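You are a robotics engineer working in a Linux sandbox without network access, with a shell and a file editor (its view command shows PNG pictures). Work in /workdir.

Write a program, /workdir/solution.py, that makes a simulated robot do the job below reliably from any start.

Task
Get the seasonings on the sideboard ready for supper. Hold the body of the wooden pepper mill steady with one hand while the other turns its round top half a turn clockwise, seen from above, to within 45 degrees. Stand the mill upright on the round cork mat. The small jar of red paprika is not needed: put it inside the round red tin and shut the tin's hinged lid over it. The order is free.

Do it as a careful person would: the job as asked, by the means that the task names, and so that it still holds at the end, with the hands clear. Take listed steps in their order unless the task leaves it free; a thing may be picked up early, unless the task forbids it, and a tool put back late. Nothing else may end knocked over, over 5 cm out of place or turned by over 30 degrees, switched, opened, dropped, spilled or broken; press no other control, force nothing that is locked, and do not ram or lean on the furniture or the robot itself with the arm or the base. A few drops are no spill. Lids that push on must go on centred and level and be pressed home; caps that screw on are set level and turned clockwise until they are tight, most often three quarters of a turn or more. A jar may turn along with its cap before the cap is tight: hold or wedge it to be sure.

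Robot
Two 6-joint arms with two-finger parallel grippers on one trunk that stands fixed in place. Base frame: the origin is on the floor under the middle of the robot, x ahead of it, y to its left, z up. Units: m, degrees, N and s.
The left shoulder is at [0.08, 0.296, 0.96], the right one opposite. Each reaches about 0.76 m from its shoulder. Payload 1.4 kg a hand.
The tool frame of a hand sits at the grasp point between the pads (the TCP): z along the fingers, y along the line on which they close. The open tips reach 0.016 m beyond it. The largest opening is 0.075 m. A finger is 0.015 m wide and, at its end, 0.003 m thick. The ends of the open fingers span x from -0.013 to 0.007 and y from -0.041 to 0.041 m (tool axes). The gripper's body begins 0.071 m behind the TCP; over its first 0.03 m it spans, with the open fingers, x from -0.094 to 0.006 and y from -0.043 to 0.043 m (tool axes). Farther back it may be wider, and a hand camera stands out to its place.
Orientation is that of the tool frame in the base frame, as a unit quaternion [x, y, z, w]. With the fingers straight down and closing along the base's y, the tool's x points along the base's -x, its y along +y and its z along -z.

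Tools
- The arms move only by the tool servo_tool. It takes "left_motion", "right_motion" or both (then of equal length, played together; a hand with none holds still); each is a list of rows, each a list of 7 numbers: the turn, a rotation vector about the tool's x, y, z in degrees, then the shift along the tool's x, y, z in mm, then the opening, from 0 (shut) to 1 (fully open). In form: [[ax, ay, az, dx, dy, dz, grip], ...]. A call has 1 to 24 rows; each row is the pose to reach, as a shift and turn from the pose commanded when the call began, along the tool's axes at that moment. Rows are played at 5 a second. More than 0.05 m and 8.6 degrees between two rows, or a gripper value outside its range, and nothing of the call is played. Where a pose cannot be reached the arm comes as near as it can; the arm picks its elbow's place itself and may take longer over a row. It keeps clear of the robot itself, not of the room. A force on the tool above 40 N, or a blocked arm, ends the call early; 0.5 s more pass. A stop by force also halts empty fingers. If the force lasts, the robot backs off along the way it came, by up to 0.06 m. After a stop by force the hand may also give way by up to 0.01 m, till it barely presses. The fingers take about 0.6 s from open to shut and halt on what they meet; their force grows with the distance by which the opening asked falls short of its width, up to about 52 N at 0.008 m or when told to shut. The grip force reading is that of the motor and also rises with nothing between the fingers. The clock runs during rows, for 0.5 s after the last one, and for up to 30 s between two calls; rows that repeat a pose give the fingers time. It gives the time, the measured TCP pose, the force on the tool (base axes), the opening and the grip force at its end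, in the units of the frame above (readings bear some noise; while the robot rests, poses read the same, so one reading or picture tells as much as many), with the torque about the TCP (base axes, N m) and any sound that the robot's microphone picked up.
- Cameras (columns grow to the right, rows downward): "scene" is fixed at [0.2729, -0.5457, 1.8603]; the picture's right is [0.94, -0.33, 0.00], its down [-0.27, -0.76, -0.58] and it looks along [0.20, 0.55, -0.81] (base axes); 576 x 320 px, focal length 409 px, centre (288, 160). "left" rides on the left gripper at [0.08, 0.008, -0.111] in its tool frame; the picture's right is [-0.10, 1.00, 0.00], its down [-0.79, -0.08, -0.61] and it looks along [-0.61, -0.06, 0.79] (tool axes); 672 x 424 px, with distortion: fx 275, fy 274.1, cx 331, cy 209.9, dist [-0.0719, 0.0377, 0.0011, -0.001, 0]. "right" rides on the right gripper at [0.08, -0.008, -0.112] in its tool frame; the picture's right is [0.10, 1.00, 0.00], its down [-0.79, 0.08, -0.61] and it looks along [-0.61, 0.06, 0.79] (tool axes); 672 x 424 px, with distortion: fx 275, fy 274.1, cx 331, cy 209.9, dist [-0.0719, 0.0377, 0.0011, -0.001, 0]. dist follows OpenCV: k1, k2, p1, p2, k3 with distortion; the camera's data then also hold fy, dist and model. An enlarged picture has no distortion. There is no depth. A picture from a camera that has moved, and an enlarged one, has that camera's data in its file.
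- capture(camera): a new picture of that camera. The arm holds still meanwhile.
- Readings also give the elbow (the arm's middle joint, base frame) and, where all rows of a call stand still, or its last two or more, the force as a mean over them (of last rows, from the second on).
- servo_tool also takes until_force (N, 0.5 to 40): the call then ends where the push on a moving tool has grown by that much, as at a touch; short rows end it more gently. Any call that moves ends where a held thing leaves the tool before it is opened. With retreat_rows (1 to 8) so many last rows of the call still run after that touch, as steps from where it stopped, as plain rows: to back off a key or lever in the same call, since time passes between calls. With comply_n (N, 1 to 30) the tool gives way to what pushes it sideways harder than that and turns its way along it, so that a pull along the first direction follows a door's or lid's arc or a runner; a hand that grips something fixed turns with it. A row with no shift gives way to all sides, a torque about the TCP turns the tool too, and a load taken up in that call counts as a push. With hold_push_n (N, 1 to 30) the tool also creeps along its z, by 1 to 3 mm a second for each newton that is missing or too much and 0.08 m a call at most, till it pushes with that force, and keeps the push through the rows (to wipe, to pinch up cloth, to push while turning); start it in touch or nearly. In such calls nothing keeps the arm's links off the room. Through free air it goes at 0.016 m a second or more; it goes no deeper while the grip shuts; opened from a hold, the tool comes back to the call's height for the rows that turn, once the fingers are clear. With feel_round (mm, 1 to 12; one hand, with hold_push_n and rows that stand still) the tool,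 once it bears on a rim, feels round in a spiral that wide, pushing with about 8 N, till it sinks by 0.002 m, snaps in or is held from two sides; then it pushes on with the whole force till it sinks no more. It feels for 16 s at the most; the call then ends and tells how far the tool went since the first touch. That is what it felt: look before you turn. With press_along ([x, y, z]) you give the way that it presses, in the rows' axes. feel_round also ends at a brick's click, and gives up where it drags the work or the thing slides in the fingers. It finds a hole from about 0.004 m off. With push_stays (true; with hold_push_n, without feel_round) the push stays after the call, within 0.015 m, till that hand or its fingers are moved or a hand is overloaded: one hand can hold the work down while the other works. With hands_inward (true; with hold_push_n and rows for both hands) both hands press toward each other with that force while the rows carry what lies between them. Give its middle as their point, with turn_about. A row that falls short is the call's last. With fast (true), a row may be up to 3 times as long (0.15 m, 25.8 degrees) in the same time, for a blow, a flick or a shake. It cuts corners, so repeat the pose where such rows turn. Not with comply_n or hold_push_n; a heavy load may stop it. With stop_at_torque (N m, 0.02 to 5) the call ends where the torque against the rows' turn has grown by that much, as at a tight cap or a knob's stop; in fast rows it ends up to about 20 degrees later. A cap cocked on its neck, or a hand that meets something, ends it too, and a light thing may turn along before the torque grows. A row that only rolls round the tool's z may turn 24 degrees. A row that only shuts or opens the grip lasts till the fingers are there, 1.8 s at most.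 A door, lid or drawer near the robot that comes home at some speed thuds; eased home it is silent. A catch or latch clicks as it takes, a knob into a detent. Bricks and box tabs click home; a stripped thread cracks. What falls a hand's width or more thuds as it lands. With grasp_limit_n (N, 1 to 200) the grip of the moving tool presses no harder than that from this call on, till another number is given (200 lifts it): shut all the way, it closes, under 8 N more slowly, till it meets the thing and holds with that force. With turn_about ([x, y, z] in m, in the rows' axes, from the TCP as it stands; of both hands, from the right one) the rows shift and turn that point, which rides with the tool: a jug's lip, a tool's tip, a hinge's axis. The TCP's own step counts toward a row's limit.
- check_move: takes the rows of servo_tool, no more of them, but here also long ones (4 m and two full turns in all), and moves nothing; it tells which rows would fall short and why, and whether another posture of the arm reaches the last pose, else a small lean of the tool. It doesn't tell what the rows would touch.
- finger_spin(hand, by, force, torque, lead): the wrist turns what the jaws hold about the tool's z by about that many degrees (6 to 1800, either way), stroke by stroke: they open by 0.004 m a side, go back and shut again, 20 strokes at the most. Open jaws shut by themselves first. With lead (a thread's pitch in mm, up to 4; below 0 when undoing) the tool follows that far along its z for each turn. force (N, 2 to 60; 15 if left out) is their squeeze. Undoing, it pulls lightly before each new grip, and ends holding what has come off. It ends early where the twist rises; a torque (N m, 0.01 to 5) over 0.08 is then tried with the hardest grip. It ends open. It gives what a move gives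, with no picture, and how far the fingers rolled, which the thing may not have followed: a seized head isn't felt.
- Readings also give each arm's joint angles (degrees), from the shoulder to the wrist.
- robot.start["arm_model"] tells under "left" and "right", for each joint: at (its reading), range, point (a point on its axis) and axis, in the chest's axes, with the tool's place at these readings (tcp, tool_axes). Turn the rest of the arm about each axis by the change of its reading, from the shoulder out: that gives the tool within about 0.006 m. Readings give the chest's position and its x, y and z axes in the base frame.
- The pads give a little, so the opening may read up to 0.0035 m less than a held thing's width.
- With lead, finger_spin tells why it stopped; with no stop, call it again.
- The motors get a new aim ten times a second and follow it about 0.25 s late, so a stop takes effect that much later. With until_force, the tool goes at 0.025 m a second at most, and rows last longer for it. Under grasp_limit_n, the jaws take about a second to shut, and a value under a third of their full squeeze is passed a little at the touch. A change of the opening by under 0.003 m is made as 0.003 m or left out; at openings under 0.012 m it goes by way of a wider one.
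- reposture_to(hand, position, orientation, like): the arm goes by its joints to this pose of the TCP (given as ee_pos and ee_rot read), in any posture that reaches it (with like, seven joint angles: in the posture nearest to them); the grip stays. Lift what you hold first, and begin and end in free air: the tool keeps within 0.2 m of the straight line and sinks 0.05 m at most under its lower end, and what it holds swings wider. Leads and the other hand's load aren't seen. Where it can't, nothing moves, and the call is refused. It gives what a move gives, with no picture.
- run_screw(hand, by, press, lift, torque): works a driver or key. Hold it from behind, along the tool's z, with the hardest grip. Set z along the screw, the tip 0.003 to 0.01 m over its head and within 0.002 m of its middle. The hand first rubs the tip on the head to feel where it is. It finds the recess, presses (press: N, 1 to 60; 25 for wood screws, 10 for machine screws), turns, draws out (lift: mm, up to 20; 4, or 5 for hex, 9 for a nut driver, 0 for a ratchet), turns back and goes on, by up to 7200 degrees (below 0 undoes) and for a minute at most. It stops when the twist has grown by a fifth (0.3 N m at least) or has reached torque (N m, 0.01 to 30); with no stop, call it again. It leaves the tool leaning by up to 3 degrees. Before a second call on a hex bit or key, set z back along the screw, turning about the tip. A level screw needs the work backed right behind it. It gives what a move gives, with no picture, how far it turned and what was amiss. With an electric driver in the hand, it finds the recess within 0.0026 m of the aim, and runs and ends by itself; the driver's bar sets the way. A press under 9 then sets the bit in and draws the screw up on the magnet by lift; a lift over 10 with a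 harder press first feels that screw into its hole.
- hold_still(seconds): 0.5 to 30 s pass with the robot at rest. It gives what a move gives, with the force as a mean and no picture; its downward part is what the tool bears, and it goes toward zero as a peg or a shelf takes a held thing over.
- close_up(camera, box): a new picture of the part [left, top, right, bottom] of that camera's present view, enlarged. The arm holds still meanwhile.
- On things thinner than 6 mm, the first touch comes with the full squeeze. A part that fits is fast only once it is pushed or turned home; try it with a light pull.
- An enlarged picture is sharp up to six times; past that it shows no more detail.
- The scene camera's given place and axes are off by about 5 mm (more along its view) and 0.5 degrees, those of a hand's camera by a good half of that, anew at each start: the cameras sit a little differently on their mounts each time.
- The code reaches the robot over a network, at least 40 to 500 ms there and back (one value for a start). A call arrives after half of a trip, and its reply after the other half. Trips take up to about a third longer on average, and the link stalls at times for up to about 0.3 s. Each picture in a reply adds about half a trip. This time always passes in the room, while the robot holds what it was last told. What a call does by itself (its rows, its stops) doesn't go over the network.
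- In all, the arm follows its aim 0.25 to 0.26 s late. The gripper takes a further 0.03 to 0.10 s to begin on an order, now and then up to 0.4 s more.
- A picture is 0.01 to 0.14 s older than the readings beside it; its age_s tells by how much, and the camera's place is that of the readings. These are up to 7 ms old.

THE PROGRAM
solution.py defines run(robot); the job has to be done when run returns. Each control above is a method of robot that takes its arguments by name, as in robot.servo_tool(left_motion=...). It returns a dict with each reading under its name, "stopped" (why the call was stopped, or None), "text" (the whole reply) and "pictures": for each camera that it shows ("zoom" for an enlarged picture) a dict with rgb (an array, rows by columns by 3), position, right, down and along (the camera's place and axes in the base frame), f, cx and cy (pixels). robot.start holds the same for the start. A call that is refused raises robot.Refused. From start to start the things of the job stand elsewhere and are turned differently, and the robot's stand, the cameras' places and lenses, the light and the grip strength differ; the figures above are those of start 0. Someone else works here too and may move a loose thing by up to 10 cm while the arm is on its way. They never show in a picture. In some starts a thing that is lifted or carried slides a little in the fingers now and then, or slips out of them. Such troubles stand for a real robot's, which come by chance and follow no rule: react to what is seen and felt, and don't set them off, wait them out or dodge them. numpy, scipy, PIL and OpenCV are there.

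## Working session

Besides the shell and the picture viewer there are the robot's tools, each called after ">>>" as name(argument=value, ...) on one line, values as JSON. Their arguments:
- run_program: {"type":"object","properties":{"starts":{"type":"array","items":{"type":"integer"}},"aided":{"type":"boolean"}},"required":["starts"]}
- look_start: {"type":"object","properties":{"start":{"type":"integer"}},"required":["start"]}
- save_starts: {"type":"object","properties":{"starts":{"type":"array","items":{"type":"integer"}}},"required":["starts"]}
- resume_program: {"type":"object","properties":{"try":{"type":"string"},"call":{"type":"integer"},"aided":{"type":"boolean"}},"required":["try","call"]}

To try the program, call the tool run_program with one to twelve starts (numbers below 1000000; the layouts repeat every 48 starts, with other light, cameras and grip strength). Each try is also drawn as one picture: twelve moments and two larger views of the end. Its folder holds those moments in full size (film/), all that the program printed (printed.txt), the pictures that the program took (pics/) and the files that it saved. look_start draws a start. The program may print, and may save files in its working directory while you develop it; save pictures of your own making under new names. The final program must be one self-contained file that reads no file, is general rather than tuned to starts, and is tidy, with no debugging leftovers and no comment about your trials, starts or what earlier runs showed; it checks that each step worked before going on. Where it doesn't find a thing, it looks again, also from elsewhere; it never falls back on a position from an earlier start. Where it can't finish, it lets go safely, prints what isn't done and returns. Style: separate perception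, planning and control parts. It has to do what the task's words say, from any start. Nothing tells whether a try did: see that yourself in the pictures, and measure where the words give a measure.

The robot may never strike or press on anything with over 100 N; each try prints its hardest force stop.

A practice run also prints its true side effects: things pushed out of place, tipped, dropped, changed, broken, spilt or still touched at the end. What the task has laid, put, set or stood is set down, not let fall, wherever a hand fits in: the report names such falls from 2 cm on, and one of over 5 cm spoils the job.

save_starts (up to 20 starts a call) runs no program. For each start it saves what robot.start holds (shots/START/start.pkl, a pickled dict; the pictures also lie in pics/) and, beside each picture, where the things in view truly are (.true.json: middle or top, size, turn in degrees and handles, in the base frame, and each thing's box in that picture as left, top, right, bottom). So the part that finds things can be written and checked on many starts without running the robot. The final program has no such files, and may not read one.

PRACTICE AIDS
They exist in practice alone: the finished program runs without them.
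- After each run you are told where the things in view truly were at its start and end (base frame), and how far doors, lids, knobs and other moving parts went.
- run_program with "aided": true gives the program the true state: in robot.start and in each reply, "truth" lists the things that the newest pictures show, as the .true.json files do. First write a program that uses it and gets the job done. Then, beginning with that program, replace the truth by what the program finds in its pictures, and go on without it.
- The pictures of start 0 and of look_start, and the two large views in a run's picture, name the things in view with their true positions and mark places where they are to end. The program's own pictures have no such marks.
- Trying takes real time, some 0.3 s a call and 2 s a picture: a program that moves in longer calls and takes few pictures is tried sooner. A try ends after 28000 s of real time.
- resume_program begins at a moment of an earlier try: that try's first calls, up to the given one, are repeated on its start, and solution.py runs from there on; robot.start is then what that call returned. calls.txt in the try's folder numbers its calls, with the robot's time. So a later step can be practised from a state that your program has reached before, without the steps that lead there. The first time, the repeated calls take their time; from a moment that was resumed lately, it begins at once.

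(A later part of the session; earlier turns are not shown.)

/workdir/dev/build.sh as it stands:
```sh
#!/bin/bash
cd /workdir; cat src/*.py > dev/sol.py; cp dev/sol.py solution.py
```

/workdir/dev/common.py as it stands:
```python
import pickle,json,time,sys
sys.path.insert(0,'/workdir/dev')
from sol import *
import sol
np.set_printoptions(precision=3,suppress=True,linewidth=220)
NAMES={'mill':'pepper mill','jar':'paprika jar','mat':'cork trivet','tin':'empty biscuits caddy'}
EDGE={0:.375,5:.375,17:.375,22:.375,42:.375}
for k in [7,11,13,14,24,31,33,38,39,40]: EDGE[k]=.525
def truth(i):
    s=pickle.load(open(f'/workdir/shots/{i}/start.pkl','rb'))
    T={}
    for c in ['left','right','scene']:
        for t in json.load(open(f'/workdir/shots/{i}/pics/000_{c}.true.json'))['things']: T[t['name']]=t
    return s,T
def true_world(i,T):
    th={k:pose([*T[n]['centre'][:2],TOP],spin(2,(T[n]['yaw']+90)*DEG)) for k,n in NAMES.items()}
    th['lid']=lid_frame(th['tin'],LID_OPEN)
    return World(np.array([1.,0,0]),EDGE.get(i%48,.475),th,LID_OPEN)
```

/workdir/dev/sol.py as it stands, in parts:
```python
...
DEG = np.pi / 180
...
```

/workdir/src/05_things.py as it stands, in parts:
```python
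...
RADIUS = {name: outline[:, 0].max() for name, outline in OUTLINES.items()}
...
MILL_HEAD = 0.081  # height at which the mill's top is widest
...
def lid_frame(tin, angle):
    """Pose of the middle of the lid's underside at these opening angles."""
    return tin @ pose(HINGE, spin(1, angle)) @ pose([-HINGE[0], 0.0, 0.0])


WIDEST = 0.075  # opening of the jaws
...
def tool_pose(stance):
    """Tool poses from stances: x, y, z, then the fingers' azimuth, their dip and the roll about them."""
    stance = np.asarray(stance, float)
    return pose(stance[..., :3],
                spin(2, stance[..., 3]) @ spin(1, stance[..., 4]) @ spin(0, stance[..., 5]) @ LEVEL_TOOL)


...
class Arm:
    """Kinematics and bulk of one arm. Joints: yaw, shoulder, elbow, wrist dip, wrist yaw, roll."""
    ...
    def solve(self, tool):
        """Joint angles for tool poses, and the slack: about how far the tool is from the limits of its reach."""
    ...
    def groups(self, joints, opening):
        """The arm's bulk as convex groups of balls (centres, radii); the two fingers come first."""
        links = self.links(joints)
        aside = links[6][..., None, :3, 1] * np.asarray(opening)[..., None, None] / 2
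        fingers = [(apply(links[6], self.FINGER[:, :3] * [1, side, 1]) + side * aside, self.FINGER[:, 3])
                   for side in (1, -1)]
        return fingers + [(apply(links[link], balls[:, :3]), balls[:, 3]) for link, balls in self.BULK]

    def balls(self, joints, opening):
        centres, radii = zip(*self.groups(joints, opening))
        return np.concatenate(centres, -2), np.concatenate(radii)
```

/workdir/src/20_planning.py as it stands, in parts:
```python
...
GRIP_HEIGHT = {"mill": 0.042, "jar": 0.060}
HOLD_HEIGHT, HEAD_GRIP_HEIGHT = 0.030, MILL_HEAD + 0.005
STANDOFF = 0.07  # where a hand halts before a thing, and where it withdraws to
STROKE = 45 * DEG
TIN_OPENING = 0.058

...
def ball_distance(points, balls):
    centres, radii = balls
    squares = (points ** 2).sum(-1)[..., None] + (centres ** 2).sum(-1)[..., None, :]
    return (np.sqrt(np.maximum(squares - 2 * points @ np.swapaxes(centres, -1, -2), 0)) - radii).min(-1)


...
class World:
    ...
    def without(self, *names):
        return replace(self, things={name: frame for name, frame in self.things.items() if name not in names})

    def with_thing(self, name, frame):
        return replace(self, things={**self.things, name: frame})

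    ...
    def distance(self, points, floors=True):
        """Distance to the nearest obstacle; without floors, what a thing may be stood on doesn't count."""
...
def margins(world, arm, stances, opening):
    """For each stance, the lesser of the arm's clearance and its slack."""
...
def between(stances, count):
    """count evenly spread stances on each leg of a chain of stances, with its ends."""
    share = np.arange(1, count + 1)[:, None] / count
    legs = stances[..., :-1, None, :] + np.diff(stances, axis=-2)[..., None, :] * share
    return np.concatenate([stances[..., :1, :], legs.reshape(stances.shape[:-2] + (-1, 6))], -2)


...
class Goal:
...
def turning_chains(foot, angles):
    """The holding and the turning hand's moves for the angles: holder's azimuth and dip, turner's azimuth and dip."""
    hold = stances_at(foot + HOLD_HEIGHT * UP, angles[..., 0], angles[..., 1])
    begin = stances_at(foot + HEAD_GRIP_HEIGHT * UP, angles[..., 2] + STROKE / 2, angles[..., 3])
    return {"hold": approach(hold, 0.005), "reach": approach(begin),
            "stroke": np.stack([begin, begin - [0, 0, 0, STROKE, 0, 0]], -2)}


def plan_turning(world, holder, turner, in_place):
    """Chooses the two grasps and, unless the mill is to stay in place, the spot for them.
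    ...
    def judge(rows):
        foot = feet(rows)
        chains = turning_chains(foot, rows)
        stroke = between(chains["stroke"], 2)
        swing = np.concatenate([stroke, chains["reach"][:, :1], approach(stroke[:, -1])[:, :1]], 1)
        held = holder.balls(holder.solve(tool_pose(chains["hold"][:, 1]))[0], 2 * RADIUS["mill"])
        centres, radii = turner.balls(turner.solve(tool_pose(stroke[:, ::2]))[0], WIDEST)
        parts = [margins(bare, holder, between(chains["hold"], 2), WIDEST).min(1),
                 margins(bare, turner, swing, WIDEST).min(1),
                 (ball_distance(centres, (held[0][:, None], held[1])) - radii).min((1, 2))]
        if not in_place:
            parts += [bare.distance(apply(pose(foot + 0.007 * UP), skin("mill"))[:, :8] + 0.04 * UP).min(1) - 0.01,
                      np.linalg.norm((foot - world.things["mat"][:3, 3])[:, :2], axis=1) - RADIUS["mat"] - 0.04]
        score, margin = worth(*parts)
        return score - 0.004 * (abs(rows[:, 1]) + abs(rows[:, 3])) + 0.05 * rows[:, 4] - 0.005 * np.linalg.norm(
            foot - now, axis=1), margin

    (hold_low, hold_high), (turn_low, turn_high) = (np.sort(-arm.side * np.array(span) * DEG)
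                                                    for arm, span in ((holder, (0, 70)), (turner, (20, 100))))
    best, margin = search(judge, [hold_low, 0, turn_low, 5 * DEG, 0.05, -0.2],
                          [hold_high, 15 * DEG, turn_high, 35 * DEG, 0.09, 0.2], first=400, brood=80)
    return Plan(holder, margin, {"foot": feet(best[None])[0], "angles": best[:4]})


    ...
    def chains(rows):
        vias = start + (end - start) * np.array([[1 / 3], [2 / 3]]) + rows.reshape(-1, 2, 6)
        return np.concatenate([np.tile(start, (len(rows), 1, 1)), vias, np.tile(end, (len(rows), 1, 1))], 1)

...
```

```bash
cd /workdir; cat dev/fit0.py dev/g4.py dev/g5.py dev/lib0.py
```

```text
exec(open('/workdir/src/00_head.py').read())
MILL=np.array([(0,0),(.0255,0),(.028,.006),(.0278,.016),(.0238,.029),(.0195,.042),(.0205,.053),(.0236,.066),(.018,.067),(.0238,.080),(.0208,.093),(.013,.099),(.005,.1),(.005,.106),(0,.106)])
JAR=np.array([(0,0),(.019,0),(.0207,.003),(.0207,.057),(.0185,.06),(.0197,.0605),(.0197,.074),(.018,.075),(0,.075)])
TIN=np.array([(0,0),(.067,0),(.07,.003),(.07,.1),(0,.1)])
LID=np.array([(0,0),(.071,0),(.071,.007),(.04,.0105),(0,.012)])
MAT=np.array([(0,0),(.089,0),(.09,.002),(.09,.012),(.088,.014),(0,.014)])
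def lid_pose(foot,az,ang):
    return pose(foot,spin(2,az))@pose([.073,0,.101],spin(1,ang))@pose([-.073,0,0])
class Picture:
    def __init__(self,data):
        self.focal=np.array([data['f'],data.get('fy',data['f'])]); self.centre=np.array([data['cx'],data['cy']])
        rgb=data['rgb'].astype(np.float32)
        if 'dist' in data:
            K=np.array([[self.focal[0],0,self.centre[0]],[0,self.focal[1],self.centre[1]],[0,0,1]])
            rgb=cv2.undistort(rgb,K,np.asarray(data['dist']))
        axes=np.c_[data['right'],data['down'],data['along']]
        self.pose=pose(data['position'],Rotation.from_matrix(axes).as_matrix())
        s=cv2.resize(rgb,None,fx=.25,fy=.25,interpolation=cv2.INTER_AREA).reshape(-1,3)+1
        s=s[(s.mean(1)>np.percentile(s.mean(1),50))&(s.max(1)<250)]
        sat=1-s.min(1)/s.max(1); w=np.median(s[sat<=np.percentile(sat,60)],0)
        self.rgb=rgb*(w.mean()/w)
        hsv=cv2.cvtColor(cv2.GaussianBlur(self.rgb,(0,0),.8)/255,cv2.COLOR_RGB2HSV)
        h=(hsv[...,0]+180)%360-180; sa=hsv[...,1]
        ramp=lambda v,a,b:np.clip((v-a)/(b-a),0,1)
        self.red=ramp(sa,.25,.45)*ramp(h,-25,-12)*ramp(h,19,12)
        self.wood=ramp(sa,.15,.35)*ramp(h,12,19)*ramp(h,58,48)
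    def project(self,P,cam=None):
        Q=apply(inverse(self.pose if cam is None else cam),P)
        return Q[...,:2]/np.maximum(Q[...,2:],1e-3)*self.focal+self.centre-0.5
def contour(profile,eye,step):
    rho,facing=np.hypot(*eye[:2]),np.arctan2(eye[1],eye[0])
    run=np.diff(profile,axis=0); normal=unit(np.c_[run[:,1],-run[:,0]])
    pts,tan,out,idx=[],[],[],[]
    for k,((r,z),(dr,dz),(nr,nz)) in enumerate(zip(profile,run,normal)):
        c=(r+nz/nr*(z-eye[2]))/rho if abs(nr)>1e-3 else 2
        if abs(c)<1:
            n=max(1,round(np.hypot(dr,dz)/step)); t=(np.arange(n)[:,None]+.5)/n
            for s in(-1,1):
                e=heading(facing+s*np.arccos(c))
                pts.append((r+t*dr)*e+(z+t*dz)*UP);tan.append(np.tile(dr*e+dz*UP,(n,1)));out.append(np.tile(nr*e+nz*UP,(n,1)));idx.append(k+t[:,0])
        if k and run[k-1,0]*dz-run[k-1,1]*dr>0:
            a=np.linspace(-np.pi,np.pi,max(12,round(2*np.pi*r/step)),endpoint=False)
            ray=np.c_[rho*np.cos(a)-r,np.full(len(a),eye[2]-z)]
            e=heading(facing+a[(ray@normal[k-1]>0)!=(ray@normal[k]>0)]); m=normal[k-1]+normal[k]
            pts.append(r*e+z*UP);tan.append(np.cross(UP,e));out.append(m[0]*e+m[1]*UP);idx.append(np.full(len(e),float(k)))
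    pts,tan,out=map(np.concatenate,(pts,tan,out))
    m=unit(np.cross(tan,pts-eye))
    return pts,m*np.sign((m*out).sum(1))[:,None],np.concatenate(idx)
RING=heading(np.linspace(0,2*np.pi,32,endpoint=False))
def paint(mask,pic,profile,T,cam,val=1):
    rings=[pic.project(apply(T,r*RING+z*UP),cam) for r,z in profile]
    for a,b in zip(rings,rings[1:]):
        cv2.fillConvexPoly(mask,cv2.convexHull(np.clip(np.r_[a,b]*8,-3e4,3e4).round().astype(np.int32)),val,shift=3)
def samp(im,uv):
    if not uv.size: return np.zeros(uv.shape[:2]+im.shape[2:])
    return cv2.remap(im,uv[...,0].astype(np.float32),uv[...,1].astype(np.float32),cv2.INTER_LINEAR)
def fit(pic,build,sigma,ranges=(12,8,5,3,2),x=None):
    x=np.zeros(len(sigma)) if x is None else x
    H,W=pic.red.shape
    for rg in ranges:
        cam,parts=build(x); mask=np.zeros((H,W),np.uint8); L=[]
        for pr,T in parts: paint(mask,pic,pr,T,cam)
        for i,(pr,T) in enumerate(parts):
            eye=apply(inverse(T),cam[None,:3,3])[0]
            P,m,idx=contour(pr,eye,max(.0015,4*np.linalg.norm(eye)/pic.focal[0]))
            uv=pic.project(apply(T,P),cam); n=unit((m@T[:3,:3].T@cam[:3,:3])[:,:2])
            ok=(samp(mask,(uv+2.5*n)[None])[0]==0)&(uv>rg).all(1)&(uv<np.array([W,H])-rg-1).all(1)&((apply(inverse(cam)@T,P))[:,2]>.02)
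            L.append((P[ok],uv[ok],n[ok],idx[ok]))
        uv=np.concatenate([l[1] for l in L]);n=np.concatenate([l[2] for l in L])
        s=np.arange(-rg-3,rg+3.1,.5); tg=n[:,::-1]*[1,-1]
        line=uv[:,None]+s[None,:,None]*n[:,None]
        rgb=sum(samp(pic.rgb,line+k*tg[:,None]) for k in(-1,0,1))/3
        warm=samp(np.maximum(pic.red,pic.wood),line)
        g=(rgb[:,8:-4]-rgb[:,4:-8]); lum=g.mean(-1,keepdims=True)
        g=np.sqrt(((g-lum)**2).sum(-1)+.2*lum[...,0]**2)/(rgb[:,6:-6].mean((1,2))[:,None]+30)
        sc=g*(.15+warm[:,:-12])*(1.3-warm[:,12:])*np.exp(-.5*(s[6:-6]/rg)**2)
        k=np.clip(sc.argmax(1),1,sc.shape[1]-2);ar=np.arange(len(k))
        for _ in range(3):
            k=np.clip(k+np.stack([g[ar,k-1],g[ar,k],g[ar,k+1]],1).argmax(1)-1,1,sc.shape[1]-2)
        a,b,c=g[ar,k-1],g[ar,k],g[ar,k+1]
        d=s[6:-6][k]+.5*np.clip((a-c)/np.minimum(2*(a-2*b+c),-1e-9),-1,1)
        w0=np.clip(sc.max(1)/.08,0,1); tgt=uv+d[:,None]*n
        def res(x):
            cam,parts=build(x)
            return ((np.concatenate([pic.project(apply(T,l[0]),cam) for l,(pr,T) in zip(L,parts)])-tgt)*n).sum(1)
        for _ in range(4):
            r=res(x); J=np.stack([(res(x+1e-3*sigma*e)-r)/1e-3 for e in np.eye(len(x))],1)
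            w=w0/(1+(r/max(.7,rg/3))**2)**2/max(1,rg/2)**2
            x=x-sigma*np.linalg.solve(J.T@(w[:,None]*J)+np.eye(len(x)),J.T@(w*r)+x/sigma)
    r=res(x)
    return x,dict(r=r,w=w0,uv=tgt+r[:,None]*n,tgt=tgt,L=L,q=float((w0*(abs(r)<1.2)).mean()))
import sys,pickle,glob; sys.path.insert(0,'dev')
from fit0 import *
np.set_printoptions(precision=1,suppress=True,linewidth=200)
ims=[];out=[];prof={}
for run in sys.argv[1:]:
  T,rec=pickle.load(open(f'runs/{run}/rec.pkl','rb'))
  foot=lambda n:np.array([*T[n]['centre'][:2],.93])
  tin=foot('empty biscuits caddy'); az=(T['empty biscuits caddy']['yaw']+90)*DEG
  parts=[(MILL,pose(foot('pepper mill'))),(JAR,pose(foot('paprika jar'))),(TIN,pose(tin)),(MAT,pose(foot('cork trivet'))),(LID,lid_pose(tin,az,105*DEG))]
  for h,o,c,kind in rec:
    pic=Picture(c)
    def build(x): return pose(pic.pose[:3,3]+x[:3],turn(x[3:])@pic.pose[:3,:3]),parts
    sig=np.r_[[.01]*3,[.07]*3]
    # coarse
    best=None; warm=cv2.resize(np.maximum(pic.red,pic.wood),None,fx=.5,fy=.5)
    for roll in range(-6,7,2):
        x=np.r_[0,0,0,pic.pose[:3,2]*roll*DEG]; m=np.zeros(pic.red.shape,np.uint8)
        for pr,P in parts: paint(m,pic,pr,P,build(x)[0])
        m=cv2.resize(m.astype(np.float32),None,fx=.5,fy=.5); t=m-1.0*(cv2.dilate(m,np.ones((9,9)))-m)
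        R=int(pic.focal[0]*.06) if h!='scene' else 40
        sc=cv2.matchTemplate(cv2.copyMakeBorder(warm-.4,R,R,R,R,0),t,cv2.TM_CCORR); _,v,_,l=cv2.minMaxLoc(sc)
        if best is None or v>best[0]:
            du,dv=2*(np.array(l)-R)/pic.focal
            best=(v,x+np.r_[0,0,0,pic.pose[:3,0]*dv-pic.pose[:3,1]*du])
    x,I=fit(pic,build,sig,(14,10,8,5,4,3,2,2),best[1])
    cam=build(x)[0]
    if h!='scene':
        Tr=pose(o[h+'_ee_pos'],Rotation.from_quat(o[h+'_ee_rot']).as_matrix()); Tt=cam@inverse(pic.pose)@Tr
        D=inverse(Tr)@Tt
        print(h,kind,'q %.2f'%I['q'],len(I['r']),np.array(o[h+'_joint angles'])[[0,1,3,4,5,6]].round(),'dTCP',(Tt-Tr)[:3,3]*1000,'rot',x[3:]/DEG,'tool',D[:3,3]*1000,turn_vector(D[:3,:3])/DEG)
        out.append((run,h,o,Tr,Tt,I['q'],len(I['r'])))
    else: print(h,'q %.2f'%I['q'],x[:3]*1000,x[3:]/DEG)
    if I['q']>.6:
      k=0
      for i,l in enumerate(I['L']):
        n=len(l[0]); sc=np.linalg.norm(parts[i][1][:3,3]-cam[:3,3])/pic.focal[0]
        if sc<.0009:
          for j in range(n):
            if I['w'][k+j]>.5: prof.setdefault((i,round(l[3][j]*2)/2),[]).append(-I['r'][k+j]*sc*1000)
        k+=n
    im=pic.rgb.clip(0,255).astype(np.uint8)[:,:,::-1].copy()
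    for p,r in zip(I['uv'],I['r']): cv2.circle(im,tuple(p.round().astype(int).tolist()),1,(0,255,0) if abs(r)<1.2 else (255,0,0),-1)
    ims.append(cv2.resize(im[::-1,::-1] if h!='scene' else im,(420,265)))
for i in range(5): print(i,[(float(k[1]),round(float(np.median(v)),1)) for k,v in sorted(prof.items()) if k[0]==i and len(v)>5])
ims=ims[:24]
cv2.imwrite('dev/v.png',np.vstack([np.hstack(ims[k:k+4]) for k in range(0,len(ims)-3,4)]))
pickle.dump(out,open('dev/err.pkl','wb'))
import sys,pickle; sys.path.insert(0,'dev')
from fit0 import *
from scipy.optimize import least_squares
np.set_printoptions(precision=1,suppress=True,linewidth=200)
R0=np.array([[0,0,1],[0,1,0],[-1,0,0.]])
def fk(a,side):
    T=pose([.06,.3*side,.96],spin(2,a[0]))@pose([.02,0,0],spin(1,a[1]))@pose([0,0,.264],spin(1,a[2]-np.pi/2))@pose([.245,0,.06],spin(1,a[3]))@pose([.074,0,0],spin(2,a[4]))@pose([0,0,0],spin(0,a[5]))@pose([.1663,0,-.044],R0)
    return T
def ang(o,h):
    q=np.array(o[h+'_joint angles'])[[0,1,3,4,5,6]]*DEG; s=1 if h=='left' else -1
    return np.array([-s*q[0],q[1],q[2],q[3],s*(q[4]-np.pi/2),-s*q[5]]),s
out=pickle.load(open('dev/err.pkl','rb'))
for run in sorted({r[0] for r in out}):
  for h in['left','right']:
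    D=[r for r in out if r[0]==run and r[1]==h and r[5]>.62]
    print(run,h,len(D),'fk err',max(np.abs(fk(*ang(r[2],h))-r[3])[:3,3].max() for r in D)*1000)
    def res(x,prior=True):
        r=[]
        for d in D:
            a,s=ang(d[2],h); E=inverse(d[4])@fk(a+x[:6],s)@pose(x[6:9],turn(x[9:12]))
            r+=[*(E[:3,3]*1000),*(turn_vector(E[:3,:3])/DEG*3)]
        return np.r_[r,x/np.r_[[.03]*6,[.003]*3,[.006]*3]] if prior else np.array(r).reshape(-1,6)/[1,1,1,3,3,3]
    x=least_squares(res,np.zeros(12)).x
    print(' off',x[:6]/DEG,x[6:9]*1000,x[9:]/DEG,'rms',res(x,False).std(0),'max',abs(res(x,False)).max(0))
import numpy as np, pickle, cv2
from scipy.spatial.transform import Rotation as Rot
def pose(p,R):
    T=np.eye(4);T[:3,:3]=R;T[:3,3]=p;return T
def reading(o,h): return pose(o[h+'_ee_pos'],Rot.from_quat(o[h+'_ee_rot']).as_matrix())
def orient(az,pitch,roll=0):
    R0=np.array([[0,0,1],[0,1,0],[-1,0,0.]])
    return Rot.from_euler('ZYX',[az,pitch,roll],degrees=True).as_matrix()@R0
class H:
    def __init__(s,robot,h):
        s.r=robot;s.h=h;s.C=reading(robot.start,h);s.g=1.;s.o=robot.start
    def go(s,T,g=None,step=0.03,astep=6,**kw):
        if g is not None: s.g=g
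        D=np.linalg.inv(s.C)@T; rv=Rot.from_matrix(D[:3,:3]).as_rotvec(degrees=True)
        n=max(1,int(np.ceil(max(np.linalg.norm(D[:3,3])/step,np.linalg.norm(rv)/astep))))
        P=[s.C@pose(D[:3,3]*k/n,Rot.from_rotvec(rv*k/n,degrees=True).as_matrix()) for k in range(1,n+1)]
        return s.path(P,**kw)
    def path(s,P,**kw):
        for i in range(0,len(P),24):
            rows=[]
            for Q in P[i:i+24]:
                D=np.linalg.inv(s.C)@Q
                rows.append([*map(float,Rot.from_matrix(D[:3,:3]).as_rotvec(degrees=True)),*map(float,D[:3,3]*1000),s.g])
            s.o=o=s.r.servo_tool(**{s.h+'_motion':rows},**kw); s.C=Q
            M=reading(o,s.h); 
            print(s.h,'t',o['clock'],'tgt',Q[:3,3].round(3),'err mm',((M[:3,3]-Q[:3,3])*1000).round(1),'deg',Rot.from_matrix(M[:3,:3]@Q[:3,:3].T).as_rotvec(degrees=True).round(1),'F',o[s.h+'_ft_force'],'w',o[s.h+'_width'],o['stopped'],[(k,v) for k,v in o.items() if 'reach' in k or 'sound' in k or 'clear' in k])
            if o['stopped']: s.C=M; break
        return o
def zoom(robot,cam,p,r):
    d=np.array(p)-cam['position']; z=d@cam['along']
    u,v,k=cam['cx']+cam['f']*(d@cam['right'])/z, cam['cy']+cam['f']*(d@cam['down'])/z, cam['f']/z
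    r*=k
    return robot.close_up(camera='scene',box=[float(u-r*1.8),float(v-r),float(u+r*1.8),float(v+r)])
```

View /workdir/start0/pics/000_scene.png

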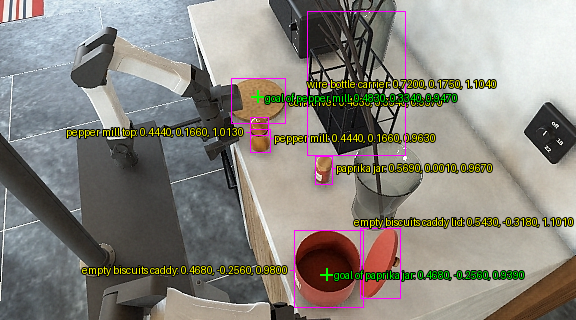

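View /workdir/dev/v.png

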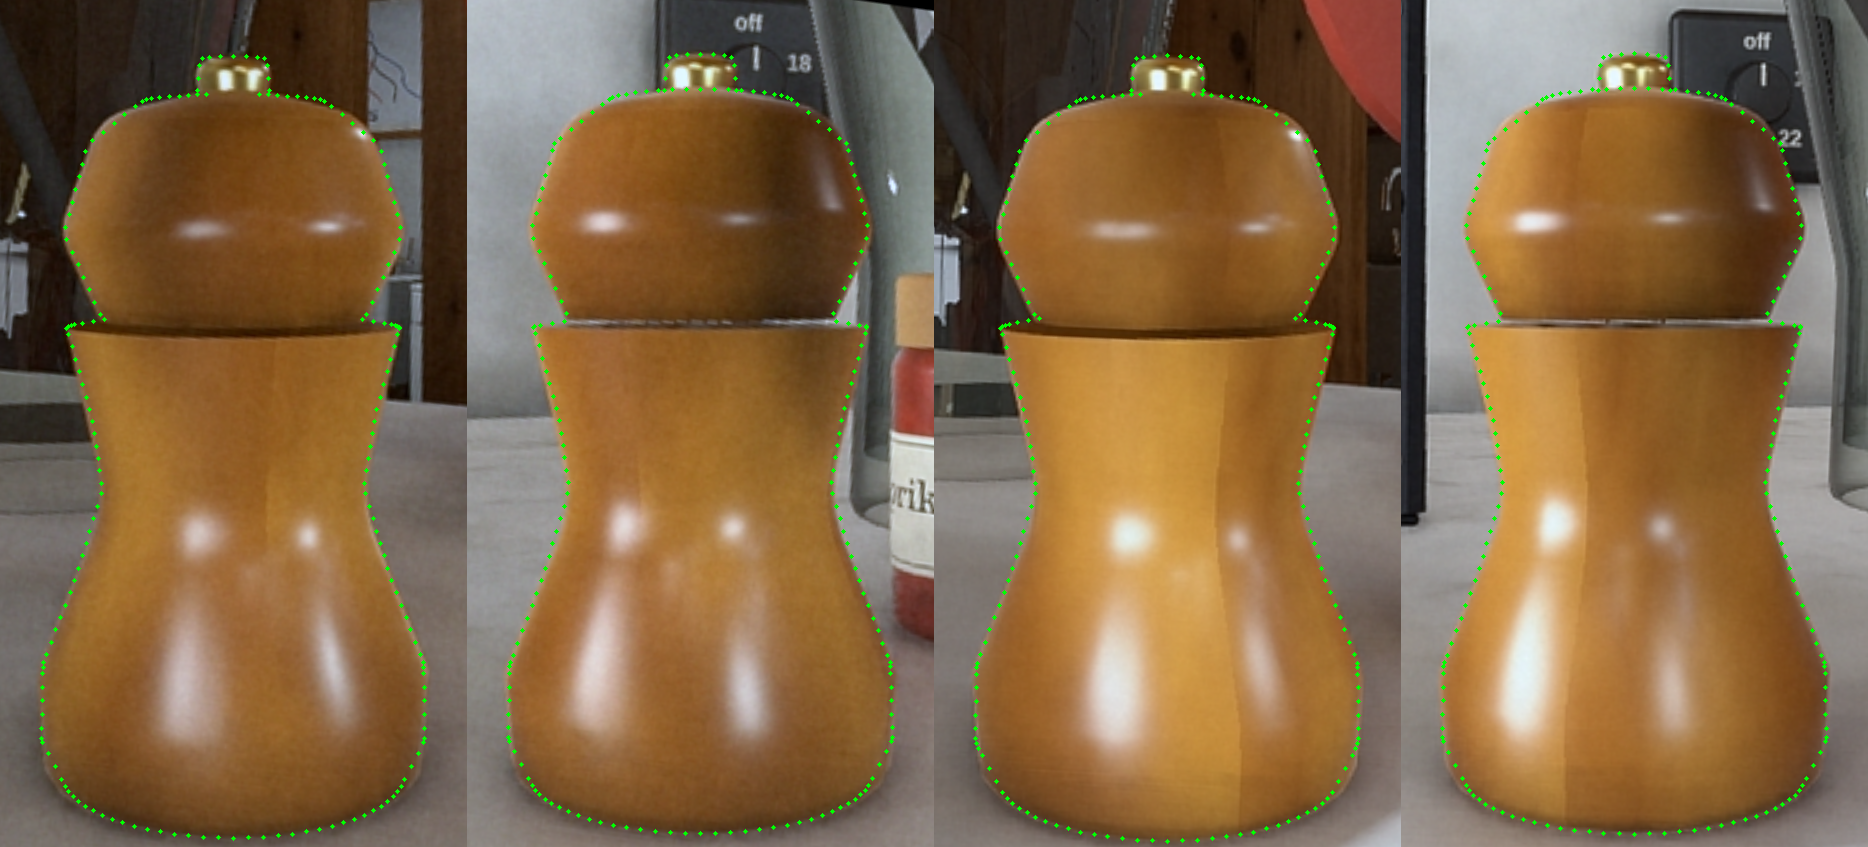

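```bash
cd /workdir; ls runs; ls runs/008_start44 runs/008_start44/film; cat shots/0/pics/000_scene.true.json | head -c 2500; cat dev/geo.py | head -50
```

```text
002_start1
005_start4
006_start36
007_start36
008_start37
008_start44
runs/008_start44:
calls.txt
film
film.png
pics
printed.txt
rec.pkl
solution.py

runs/008_start44/film:
00_0s.png
01_6s.png
02_11s.png
03_17s.png
04_22s.png
05_29s.png
06_39s.png
07_45s.png
08_51s.png
09_57s.png
10_62s.png
11_63s.png
{"time_s": 0.0, "things": [{"name": "pepper mill", "centre": [0.444, 0.166, 0.963], "size": [0.052, 0.052, 0.066], "yaw": -25.0, "tilt": 0, "foot_top_z": [0.93, 0.996], "box": [250, 129, 270, 152]}, {"name": "pepper mill top", "centre": [0.444, 0.166, 1.013], "handles": [[0.444, 0.166, 1.015]], "moves": "turns", "axis": [0.0, 0.0, -1.0], "pivot": [0.444, 0.166, 1.0], "now": 0.0, "shut_open": [0.0, 360.0], "box": [250, 117, 268, 135]}, {"name": "cork trivet", "centre": [0.483, 0.334, 0.937], "size": [0.18, 0.18, 0.014], "yaw": 167.0, "tilt": 0, "foot_top_z": [0.93, 0.944], "box": [231, 78, 285, 123]}, {"name": "paprika jar", "centre": [0.569, 0.001, 0.967], "size": [0.042, 0.042, 0.075], "yaw": -93.0, "tilt": 0, "foot_top_z": [0.93, 1.005], "box": [315, 156, 332, 184]}, {"name": "empty biscuits caddy", "centre": [0.468, -0.256, 0.98], "size": [0.14, 0.14, 0.1], "yaw": -130.0, "tilt": 0, "foot_top_z": [0.93, 1.03], "box": [294, 230, 363, 307]}, {"name": "empty biscuits caddy lid", "centre": [0.543, -0.318, 1.101], "handles": [[0.564, -0.335, 1.125]], "moves": "turns", "axis": [0.64, 0.77, 0.0], "pivot": [0.524, -0.302, 1.031], "now": 105.0, "shut_open": [0.0, 105.0], "box": [360, 228, 400, 298]}, {"name": "wine cooler dial", "centre": [0.415, 0.457, 0.812], "handles": [[0.411, 0.457, 0.812]], "moves": "turns", "axis":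 [1.0, 0.0, 0.0], "pivot": [0.425, 0.457, 0.812], "now": 70.0, "shut_open": [0.0, 140.0]}, {"name": "wire bottle carrier", "centre": [0.72, 0.175, 1.104], "size": [0.244, 0.164, 0.348], "yaw": -90.0, "tilt": 0, "foot_top_z": [0.93, 1.278], "handles": [[0.72, 0.175, 1.269]], "box": [307, 11, 405, 155]}]}import pickle,numpy as np
from scipy.spatial.transform import Rotation as Rot
np.set_printoptions(precision=4,suppress=True,linewidth=200)
for i in [0,1,22,34]:
  s=pickle.load(open(f'shots/{i}/start.pkl','rb'))
  for h in ['left','right']:
    m=s['arm_model'][h]
    at=np.radians(m['at']);ax=np.array(m['axis']);pt=np.array(m['point'])
    # to reference posture
    q=np.radians([0,0,0,90,0,90,0])
    R=np.eye(3);t=np.zeros(3);P=[];A=[]
    for k in range(7):
        P.append(R@pt[k]+t);A.append(R@ax[k])
        if k==2: continue
        r=Rot.from_rotvec(ax[k]/np.linalg.norm(ax[k])*(q[k]-at[k])).as_matrix()
        t=R@(pt[k]-r@pt[k])+t;R=R@r
    print(i,h,'tcp',R@m['tcp']+t,(R@np.array(m['tool_axes']).T).round(3).tolist())
    if i==0: print(np.array(P));print(np.array(A))
```

```bash
cd /workdir/dev; cat > study3.py <<'E'
from common import *
for i in map(int,sys.argv[1:]):
    s,T=truth(i); L,R=Arm('left',s),Arm('right',s); w=true_world(i,T)
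    w=w.without('jar'); w=w.with_thing('lid',lid_frame(w.things['tin'],0.))
    p=plan_turning(w,L,R,False); foot=p.chains['foot']; a=p.chains['angles']
    print(i,w.front,p.margin*1e3,foot,a/DEG,'tin',w.things['tin'][:2,3])
    ch=turning_chains(foot,a); bare=w.without('mill')
    for nm,arm,st in [('hold',L,between(ch['hold'],2)),('stroke',R,between(ch['stroke'],2)),('reach',R,ch['reach'])]:
        q,sl=arm.solve(tool_pose(st))
        print(' ',nm,'slack',sl*1e3,'groups',np.array([(bare.distance(c)-r).min() for c,r in arm.groups(q,np.full(len(q),WIDEST))])*1e3)
    held=L.groups(L.solve(tool_pose(ch['hold'][1]))[0],2*RADIUS['mill'])
    for st in ch['stroke']:
        tg=R.groups(R.solve(tool_pose(st))[0],WIDEST)
        print(np.array([[ (ball_distance(c,h)-r).min()*1e3 for h in held[:5]] for c,r in tg[:5]]).round())
E
python study3.py 1 13
```

```text
1 0.475 1.553380141469789 [0.529 0.124 0.93 ] [-51.505   0.     76.731  11.269] tin [ 0.546 -0.222]
  hold slack [53.934 57.477 62.389] groups [ 23.     23.     22.     44.459   2.367 101.735 128.789 328.358]
  stroke slack [  7.603  68.777 100.118] groups [ 76.553  72.481  83.725  83.357  10.836  50.704  99.336 162.517]
  reach slack [7.569 7.603] groups [ 76.553  61.251  72.496  49.146  10.836  28.423  90.031 157.246]
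[[ 57.   4.  35.  52.  98.]
 [ 27.  74.  74.  92. 135.]
 [ 97.  73. 109. 134. 181.]
 [125. 103. 129. 155. 207.]
 [120.  88. 166. 186. 220.]]
[[ 26.   2.  23.  36.  84.]
 [ 45.  61. 100. 114. 156.]
 [107.  44.  63.  92. 141.]
 [126.  72.  88. 122. 175.]
 [140.  79. 120. 148. 177.]]
13 0.525 -1.9285845985066614 [ 0.582 -0.028  0.93 ] [-37.152   0.     43.334  35.   ] tin [ 0.618 -0.308]
  hold slack [69.052 78.321 89.179] groups [ 23.     23.     22.     48.978  19.514 115.6   142.43  344.607]
  stroke slack [19.897 50.871 56.039] groups [ 72.416  72.416 104.739 133.223  69.104 103.644 182.796 274.993]
  reach slack [46.754 19.897] groups [ 72.416  72.416  83.694 111.241  60.894 103.644 182.796 274.993]
[[ 25.   5.  20.  36.  83.]
 [ 45.  62. 101. 114. 156.]
 [ 88.  38.  54.  89. 145.]
 [107.  69.  81. 117. 177.]
 [149.  94. 110. 145. 191.]]
[[  2.   6.  -2.  25.  87.]
 [ 62.  46.  80. 107. 154.]
 [ 57.   3.   9.  46. 110.]
 [ 82.  39.  47.  83. 147.]
 [114.  43.  52.  79. 117.]]
```

```bash
cd /workdir; python - <<'E'
import re
s=open('src/20_planning.py').read()
s=s.replace("HOLD_HEIGHT, HEAD_GRIP_HEIGHT = 0.030, MILL_HEAD + 0.005","HOLD_HEIGHT, HEAD_GRIP_HEIGHT = 0.021, MILL_HEAD + 0.005")
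s=s.replace("STROKE = 45 * DEG\nTIN_OPENING = 0.058","STROKE = 36 * DEG\nTIN_OPENING, HEAD_OPENING = 0.058, 0.066")
s=s.replace("turner.balls(turner.solve(tool_pose(stroke[:, ::2]))[0], WIDEST)","turner.balls(turner.solve(tool_pose(stroke[:, ::2]))[0], HEAD_OPENING)")
s=s.replace("margins(bare, turner, swing, WIDEST)","margins(bare, turner, swing, HEAD_OPENING)")
s=s.replace("[hold_high, 15 * DEG, turn_high, 35 * DEG, 0.09, 0.2], first=400, brood=80)","[hold_high, 15 * DEG, turn_high, 45 * DEG, 0.09, 0.2], first=600, rounds=20, brood=80)")
s=s.replace("turn_low, 5 * DEG, 0.05, -0.2]","turn_low, 5 * DEG, 0.045, -0.2]")
open('src/20_planning.py','w').write(s)
E
dev/build.sh; cd dev; cat > study3.py <<'E'
from common import *
for i in map(int,sys.argv[1:]):
    s,T=truth(i); L,R=Arm('left',s),Arm('right',s); w=true_world(i,T)
    w=w.without('jar'); w=w.with_thing('lid',lid_frame(w.things['tin'],0.))
    o='%2d %.3f tin %s mat %s'%(i,w.front,w.things['tin'][:2,3]-[w.front,0],w.things['mat'][:2,3]-[w.front,0])
    for a,b in[(L,R),(R,L)]:
        p=plan_turning(w,a,b,False); foot=p.chains['foot']; an=p.chains['angles']
        o+=' | %5.1f %s %s'%(p.margin*1e3,foot[:2]-[w.front,0],(an/DEG).round().astype(int))
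    print(o,flush=True)
E
time (python study3.py $(seq 0 2 47) > s3a.txt & python study3.py $(seq 1 2 47) > s3b.txt; wait); sort -n s3a.txt s3b.txt
```

```text
 0 0.375 tin [ 0.093 -0.256] mat [0.108 0.334] |  12.9 [0.062 0.137] [-38   0  49  45] |  12.9 [0.072 0.162] [ 28   0 -60  45]
 1 0.475 tin [ 0.071 -0.222] mat [0.111 0.51 ] |  11.8 [ 0.072 -0.002] [-31   0  24  45] |  12.7 [0.072 0.169] [ 31   0 -55  44]
 2 0.475 tin [ 0.072 -0.168] mat [0.101 0.27 ] |  11.8 [0.059 0.024] [-16   0  38  45] |  12.9 [0.066 0.106] [ 35   0 -52  45]
 3 0.475 tin [ 0.074 -0.272] mat [0.103 0.389] |  11.8 [ 0.084 -0.044] [-16   0  38  45] |  12.7 [ 0.062 -0.   ] [ 39   0 -47  44]
 4 0.475 tin [ 0.075 -0.183] mat [0.088 0.41 ] |  11.8 [0.08  0.004] [-22   0  33  45] |  12.9 [0.07  0.125] [ 32   0 -56  45]
 5 0.375 tin [ 0.069 -0.241] mat [0.098 0.405] |  12.1 [0.054 0.153] [-45   0  84  20] |  12.8 [0.083 0.027] [ 16   0 -71  44]
 6 0.475 tin [ 0.075 -0.293] mat [0.124 0.279] |  12.7 [ 0.066 -0.025] [-35   0  51  44] |  12.9 [0.066 0.119] [ 36   0 -51  45]
 7 0.525 tin [ 0.069 -0.235] mat [0.11  0.483] |  11.9 [ 0.058 -0.049] [-42   0  42  42] |  11.8 [0.077 0.142] [ 25   0 -29  45]
 8 0.475 tin [ 0.06  -0.253] mat [0.112 0.296] |  11.8 [ 0.073 -0.01 ] [-15   0  40  45] |  12.9 [0.069 0.119] [ 33   0 -55  45]
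 9 0.475 tin [ 0.104 -0.225] mat [0.108 0.361] |  12.8 [0.061 0.001] [-39   0  47  44] |  12.7 [0.072 0.143] [ 30   0 -56  44]
10 0.475 tin [ 0.09 -0.16] mat [0.136 0.375] |  12.7 [0.056 0.031] [-43   0  43  44] |  12.7 [0.072 0.105] [ 30   0 -56  44]
11 0.525 tin [ 0.108 -0.228] mat [0.09  0.454] |  11.8 [ 0.064 -0.065] [-31   0  24  45] |  11.8 [0.077 0.154] [ 25   0 -29  45]
12 0.475 tin [ 0.066 -0.148] mat [0.096 0.36 ] |  12.9 [0.048 0.042] [-48   0  40  45] |  11.8 [0.077 0.154] [ 21   0 -34  45]
13 0.525 tin [ 0.093 -0.308] mat [0.082 0.413] |  11.8 [ 0.068 -0.079] [-33   0  21  45] |  11.8 [0.078 0.194] [ 24   0 -30  45]
14 0.525 tin [ 0.087 -0.208] mat [0.118 0.307] |  11.8 [ 0.059 -0.048] [-28   0  26  45] |  12.7 [0.055 0.129] [ 44   0 -42  44]
15 0.475 tin [ 0.099 -0.247] mat [0.119 0.471] |  11.8 [ 0.08  -0.004] [-21   0  33  45] |  12.9 [0.062 0.18 ] [ 39   0 -49  45]
16 0.475 tin [ 0.104 -0.164] mat [0.095 0.438] |  11.8 [0.078 0.006] [-24   0  31  45] |  12.9 [0.066 0.197] [ 35   0 -52  45]
17 0.375 tin [ 0.084 -0.196] mat [0.113 0.382] |  12.9 [0.048 0.183] [-48   0  88  12] |  12.9 [0.073 0.149] [ 29   0 -59  45]
18 0.475 tin [ 0.061 -0.205] mat [0.121 0.427] |  12.3 [0.045 0.112] [-51   0  82  12] |  12.7 [0.072 0.1  ] [ 30   0 -56  44]
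19 0.475 tin [ 0.074 -0.105] mat [0.093 0.427] |  12.5 [0.049 0.072] [-46   0  39  43] |  11.8 [0.088 0.178] [  8   0 -47  45]
20 0.475 tin [ 0.076 -0.149] mat [0.108 0.454] |  12.7 [0.057 0.04 ] [-42   0  43  44] |  11.8 [0.088 0.129] [  6   0 -48  45]
21 0.475 tin [ 0.061 -0.194] mat [0.104 0.385] |  11.8 [ 0.08  -0.002] [-21   0  33  45] |  12.7 [0.068 0.054] [ 33   0 -53  44]
22 0.375 tin [ 0.084 -0.191] mat [0.091 0.315] |  12.9 [0.071 0.093] [-31   0  57  45] |  11.8 [0.089 0.035] [  0   0 -54  45]
23 0.475 tin [ 0.071 -0.25 ] mat [0.093 0.424] |  11.8 [ 0.081 -0.01 ] [-20   0  34  45] |  12.9 [0.068 0.072] [ 34   0 -54  45]
24 0.525 tin [ 0.093 -0.345] mat [0.097 0.297] |  11.8 [ 0.076 -0.133] [-25   0  29  45] |  12.7 [0.057 0.142] [ 43   0 -43  44]
25 0.475 tin [ 0.089 -0.228] mat [0.141 0.27 ] |  11.8 [ 0.074 -0.005] [-16   0  38  45] |  12.9 [0.066 0.091] [ 32   0 -56  45]
26 0.475 tin [ 0.17  -0.306] mat [0.074 0.328] |  12.9 [ 0.063 -0.02 ] [-38   0  49  45] |  12.7 [0.072 0.131] [ 30   0 -56  44]
27 0.475 tin [ 0.132 -0.255] mat [0.119 0.448] |  12.8 [ 0.062 -0.004] [-38   0  48  44] |  12.9 [0.071 0.155] [ 31   0 -56  45]
28 0.475 tin [ 0.11  -0.308] mat [0.117 0.262] |  12.9 [ 0.066 -0.045] [-36   0  52  45] |  12.8 [0.068 0.057] [ 34   0 -53  45]
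29 0.475 tin [ 0.087 -0.232] mat [0.101 0.347] |  12.8 [ 0.062 -0.002] [-39   0  48  44] |  12.9 [0.07  0.148] [ 31   0 -56  45]
30 0.475 tin [ 0.076 -0.228] mat [0.084 0.391] |  12.7 [0.056 0.028] [-43   0  43  44] |  12.7 [0.072 0.14 ] [ 30   0 -56  44]
31 0.525 tin [ 0.087 -0.28 ] mat [0.09  0.315] |  12.7 [ 0.053 -0.081] [-45   0  40  44] |  11.8 [0.077 0.143] [ 25   0 -29  45]
32 0.475 tin [ 0.073 -0.186] mat [0.097 0.474] |  11.8 [0.078 0.001] [-24   0  30  45] |  12.9 [0.07  0.134] [ 32   0 -56  45]
33 0.525 tin [ 0.081 -0.15 ] mat [0.114 0.285] |  11.9 [0.046 0.014] [-49   0  35  42] |  12.9 [0.047 0.088] [ 49   0 -39  45]
34 0.475 tin [ 0.087 -0.281] mat [0.12  0.318] |  11.8 [ 0.075 -0.005] [-27   0  27  45] |  12.9 [0.068 0.069] [ 34   0 -54  45]
35 0.475 tin [ 0.142 -0.358] mat [0.086 0.235] |  12.9 [0.056 0.015] [-43   0  45  45] |  11.8 [0.085 0.044] [ 14   0 -40  45]
36 0.475 tin [ 0.103 -0.278] mat [0.101 0.252] |  12.7 [ 0.069 -0.051] [-33   0  53  44] |  12.7 [0.069 0.052] [ 33   0 -53  44]
37 0.475 tin [ 0.072 -0.248] mat [0.102 0.226] |  11.8 [0.079 0.001] [-23   0  31  45] |  12.9 [0.065 0.042] [ 36   0 -51  45]
38 0.525 tin [ 0.069 -0.26 ] mat [0.116 0.363] |  11.8 [ 0.063 -0.078] [-22   0  33  45] |  11.8 [0.074 0.155] [ 23   0 -31  45]
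39 0.525 tin [ 0.09  -0.346] mat [0.114 0.288] |  11.8 [ 0.072 -0.087] [-31   0  23  45] |  11.8 [0.076 0.132] [ 26   0 -28  45]
40 0.525 tin [ 0.079 -0.128] mat [0.095 0.485] |   9.4 [0.052 0.04 ] [-46   0  34  39] |  11.8 [0.08  0.179] [ 22   0 -32  45]
41 0.475 tin [ 0.105 -0.209] mat [0.106 0.423] |  11.8 [0.079 0.001] [-22   0  32  45] |  12.7 [0.072 0.137] [ 30   0 -56  44]
42 0.375 tin [ 0.079 -0.281] mat [0.105 0.421] |  12.9 [0.047 0.154] [-49   0  88  12] |  11.8 [0.089 0.152] [  1   0 -53  45]
43 0.475 tin [ 0.119 -0.305] mat [0.104 0.347] |  11.8 [ 0.082 -0.018] [-18   0  36  45] |  12.8 [0.072 0.131] [ 30   0 -56  44]
44 0.475 tin [ 0.076 -0.229] mat [0.1   0.274] |  12.9 [ 0.055 -0.002] [-38   0  49  45] |  11.8 [0.084 0.026] [ 16   0 -38  45]
45 0.475 tin [ 0.084 -0.176] mat [0.111 0.497] |  11.8 [0.078 0.006] [-24   0  31  45] |  12.7 [0.072 0.125] [ 30   0 -56  44]
46 0.475 tin [ 0.093 -0.183] mat [0.08  0.498] |  11.8 [ 0.081 -0.   ] [-20   0  34  45] |  12.7 [0.071 0.087] [ 31   0 -55  44]
47 0.475 tin [ 0.093 -0.341] mat [0.116 0.365] |  11.8 [ 0.083 -0.02 ] [-18   0  36  45] |  12.7 [0.072 0.095] [ 30   0 -55  44]
real	2m17.431s
user	2m45.807s
sys	1m27.175s
```

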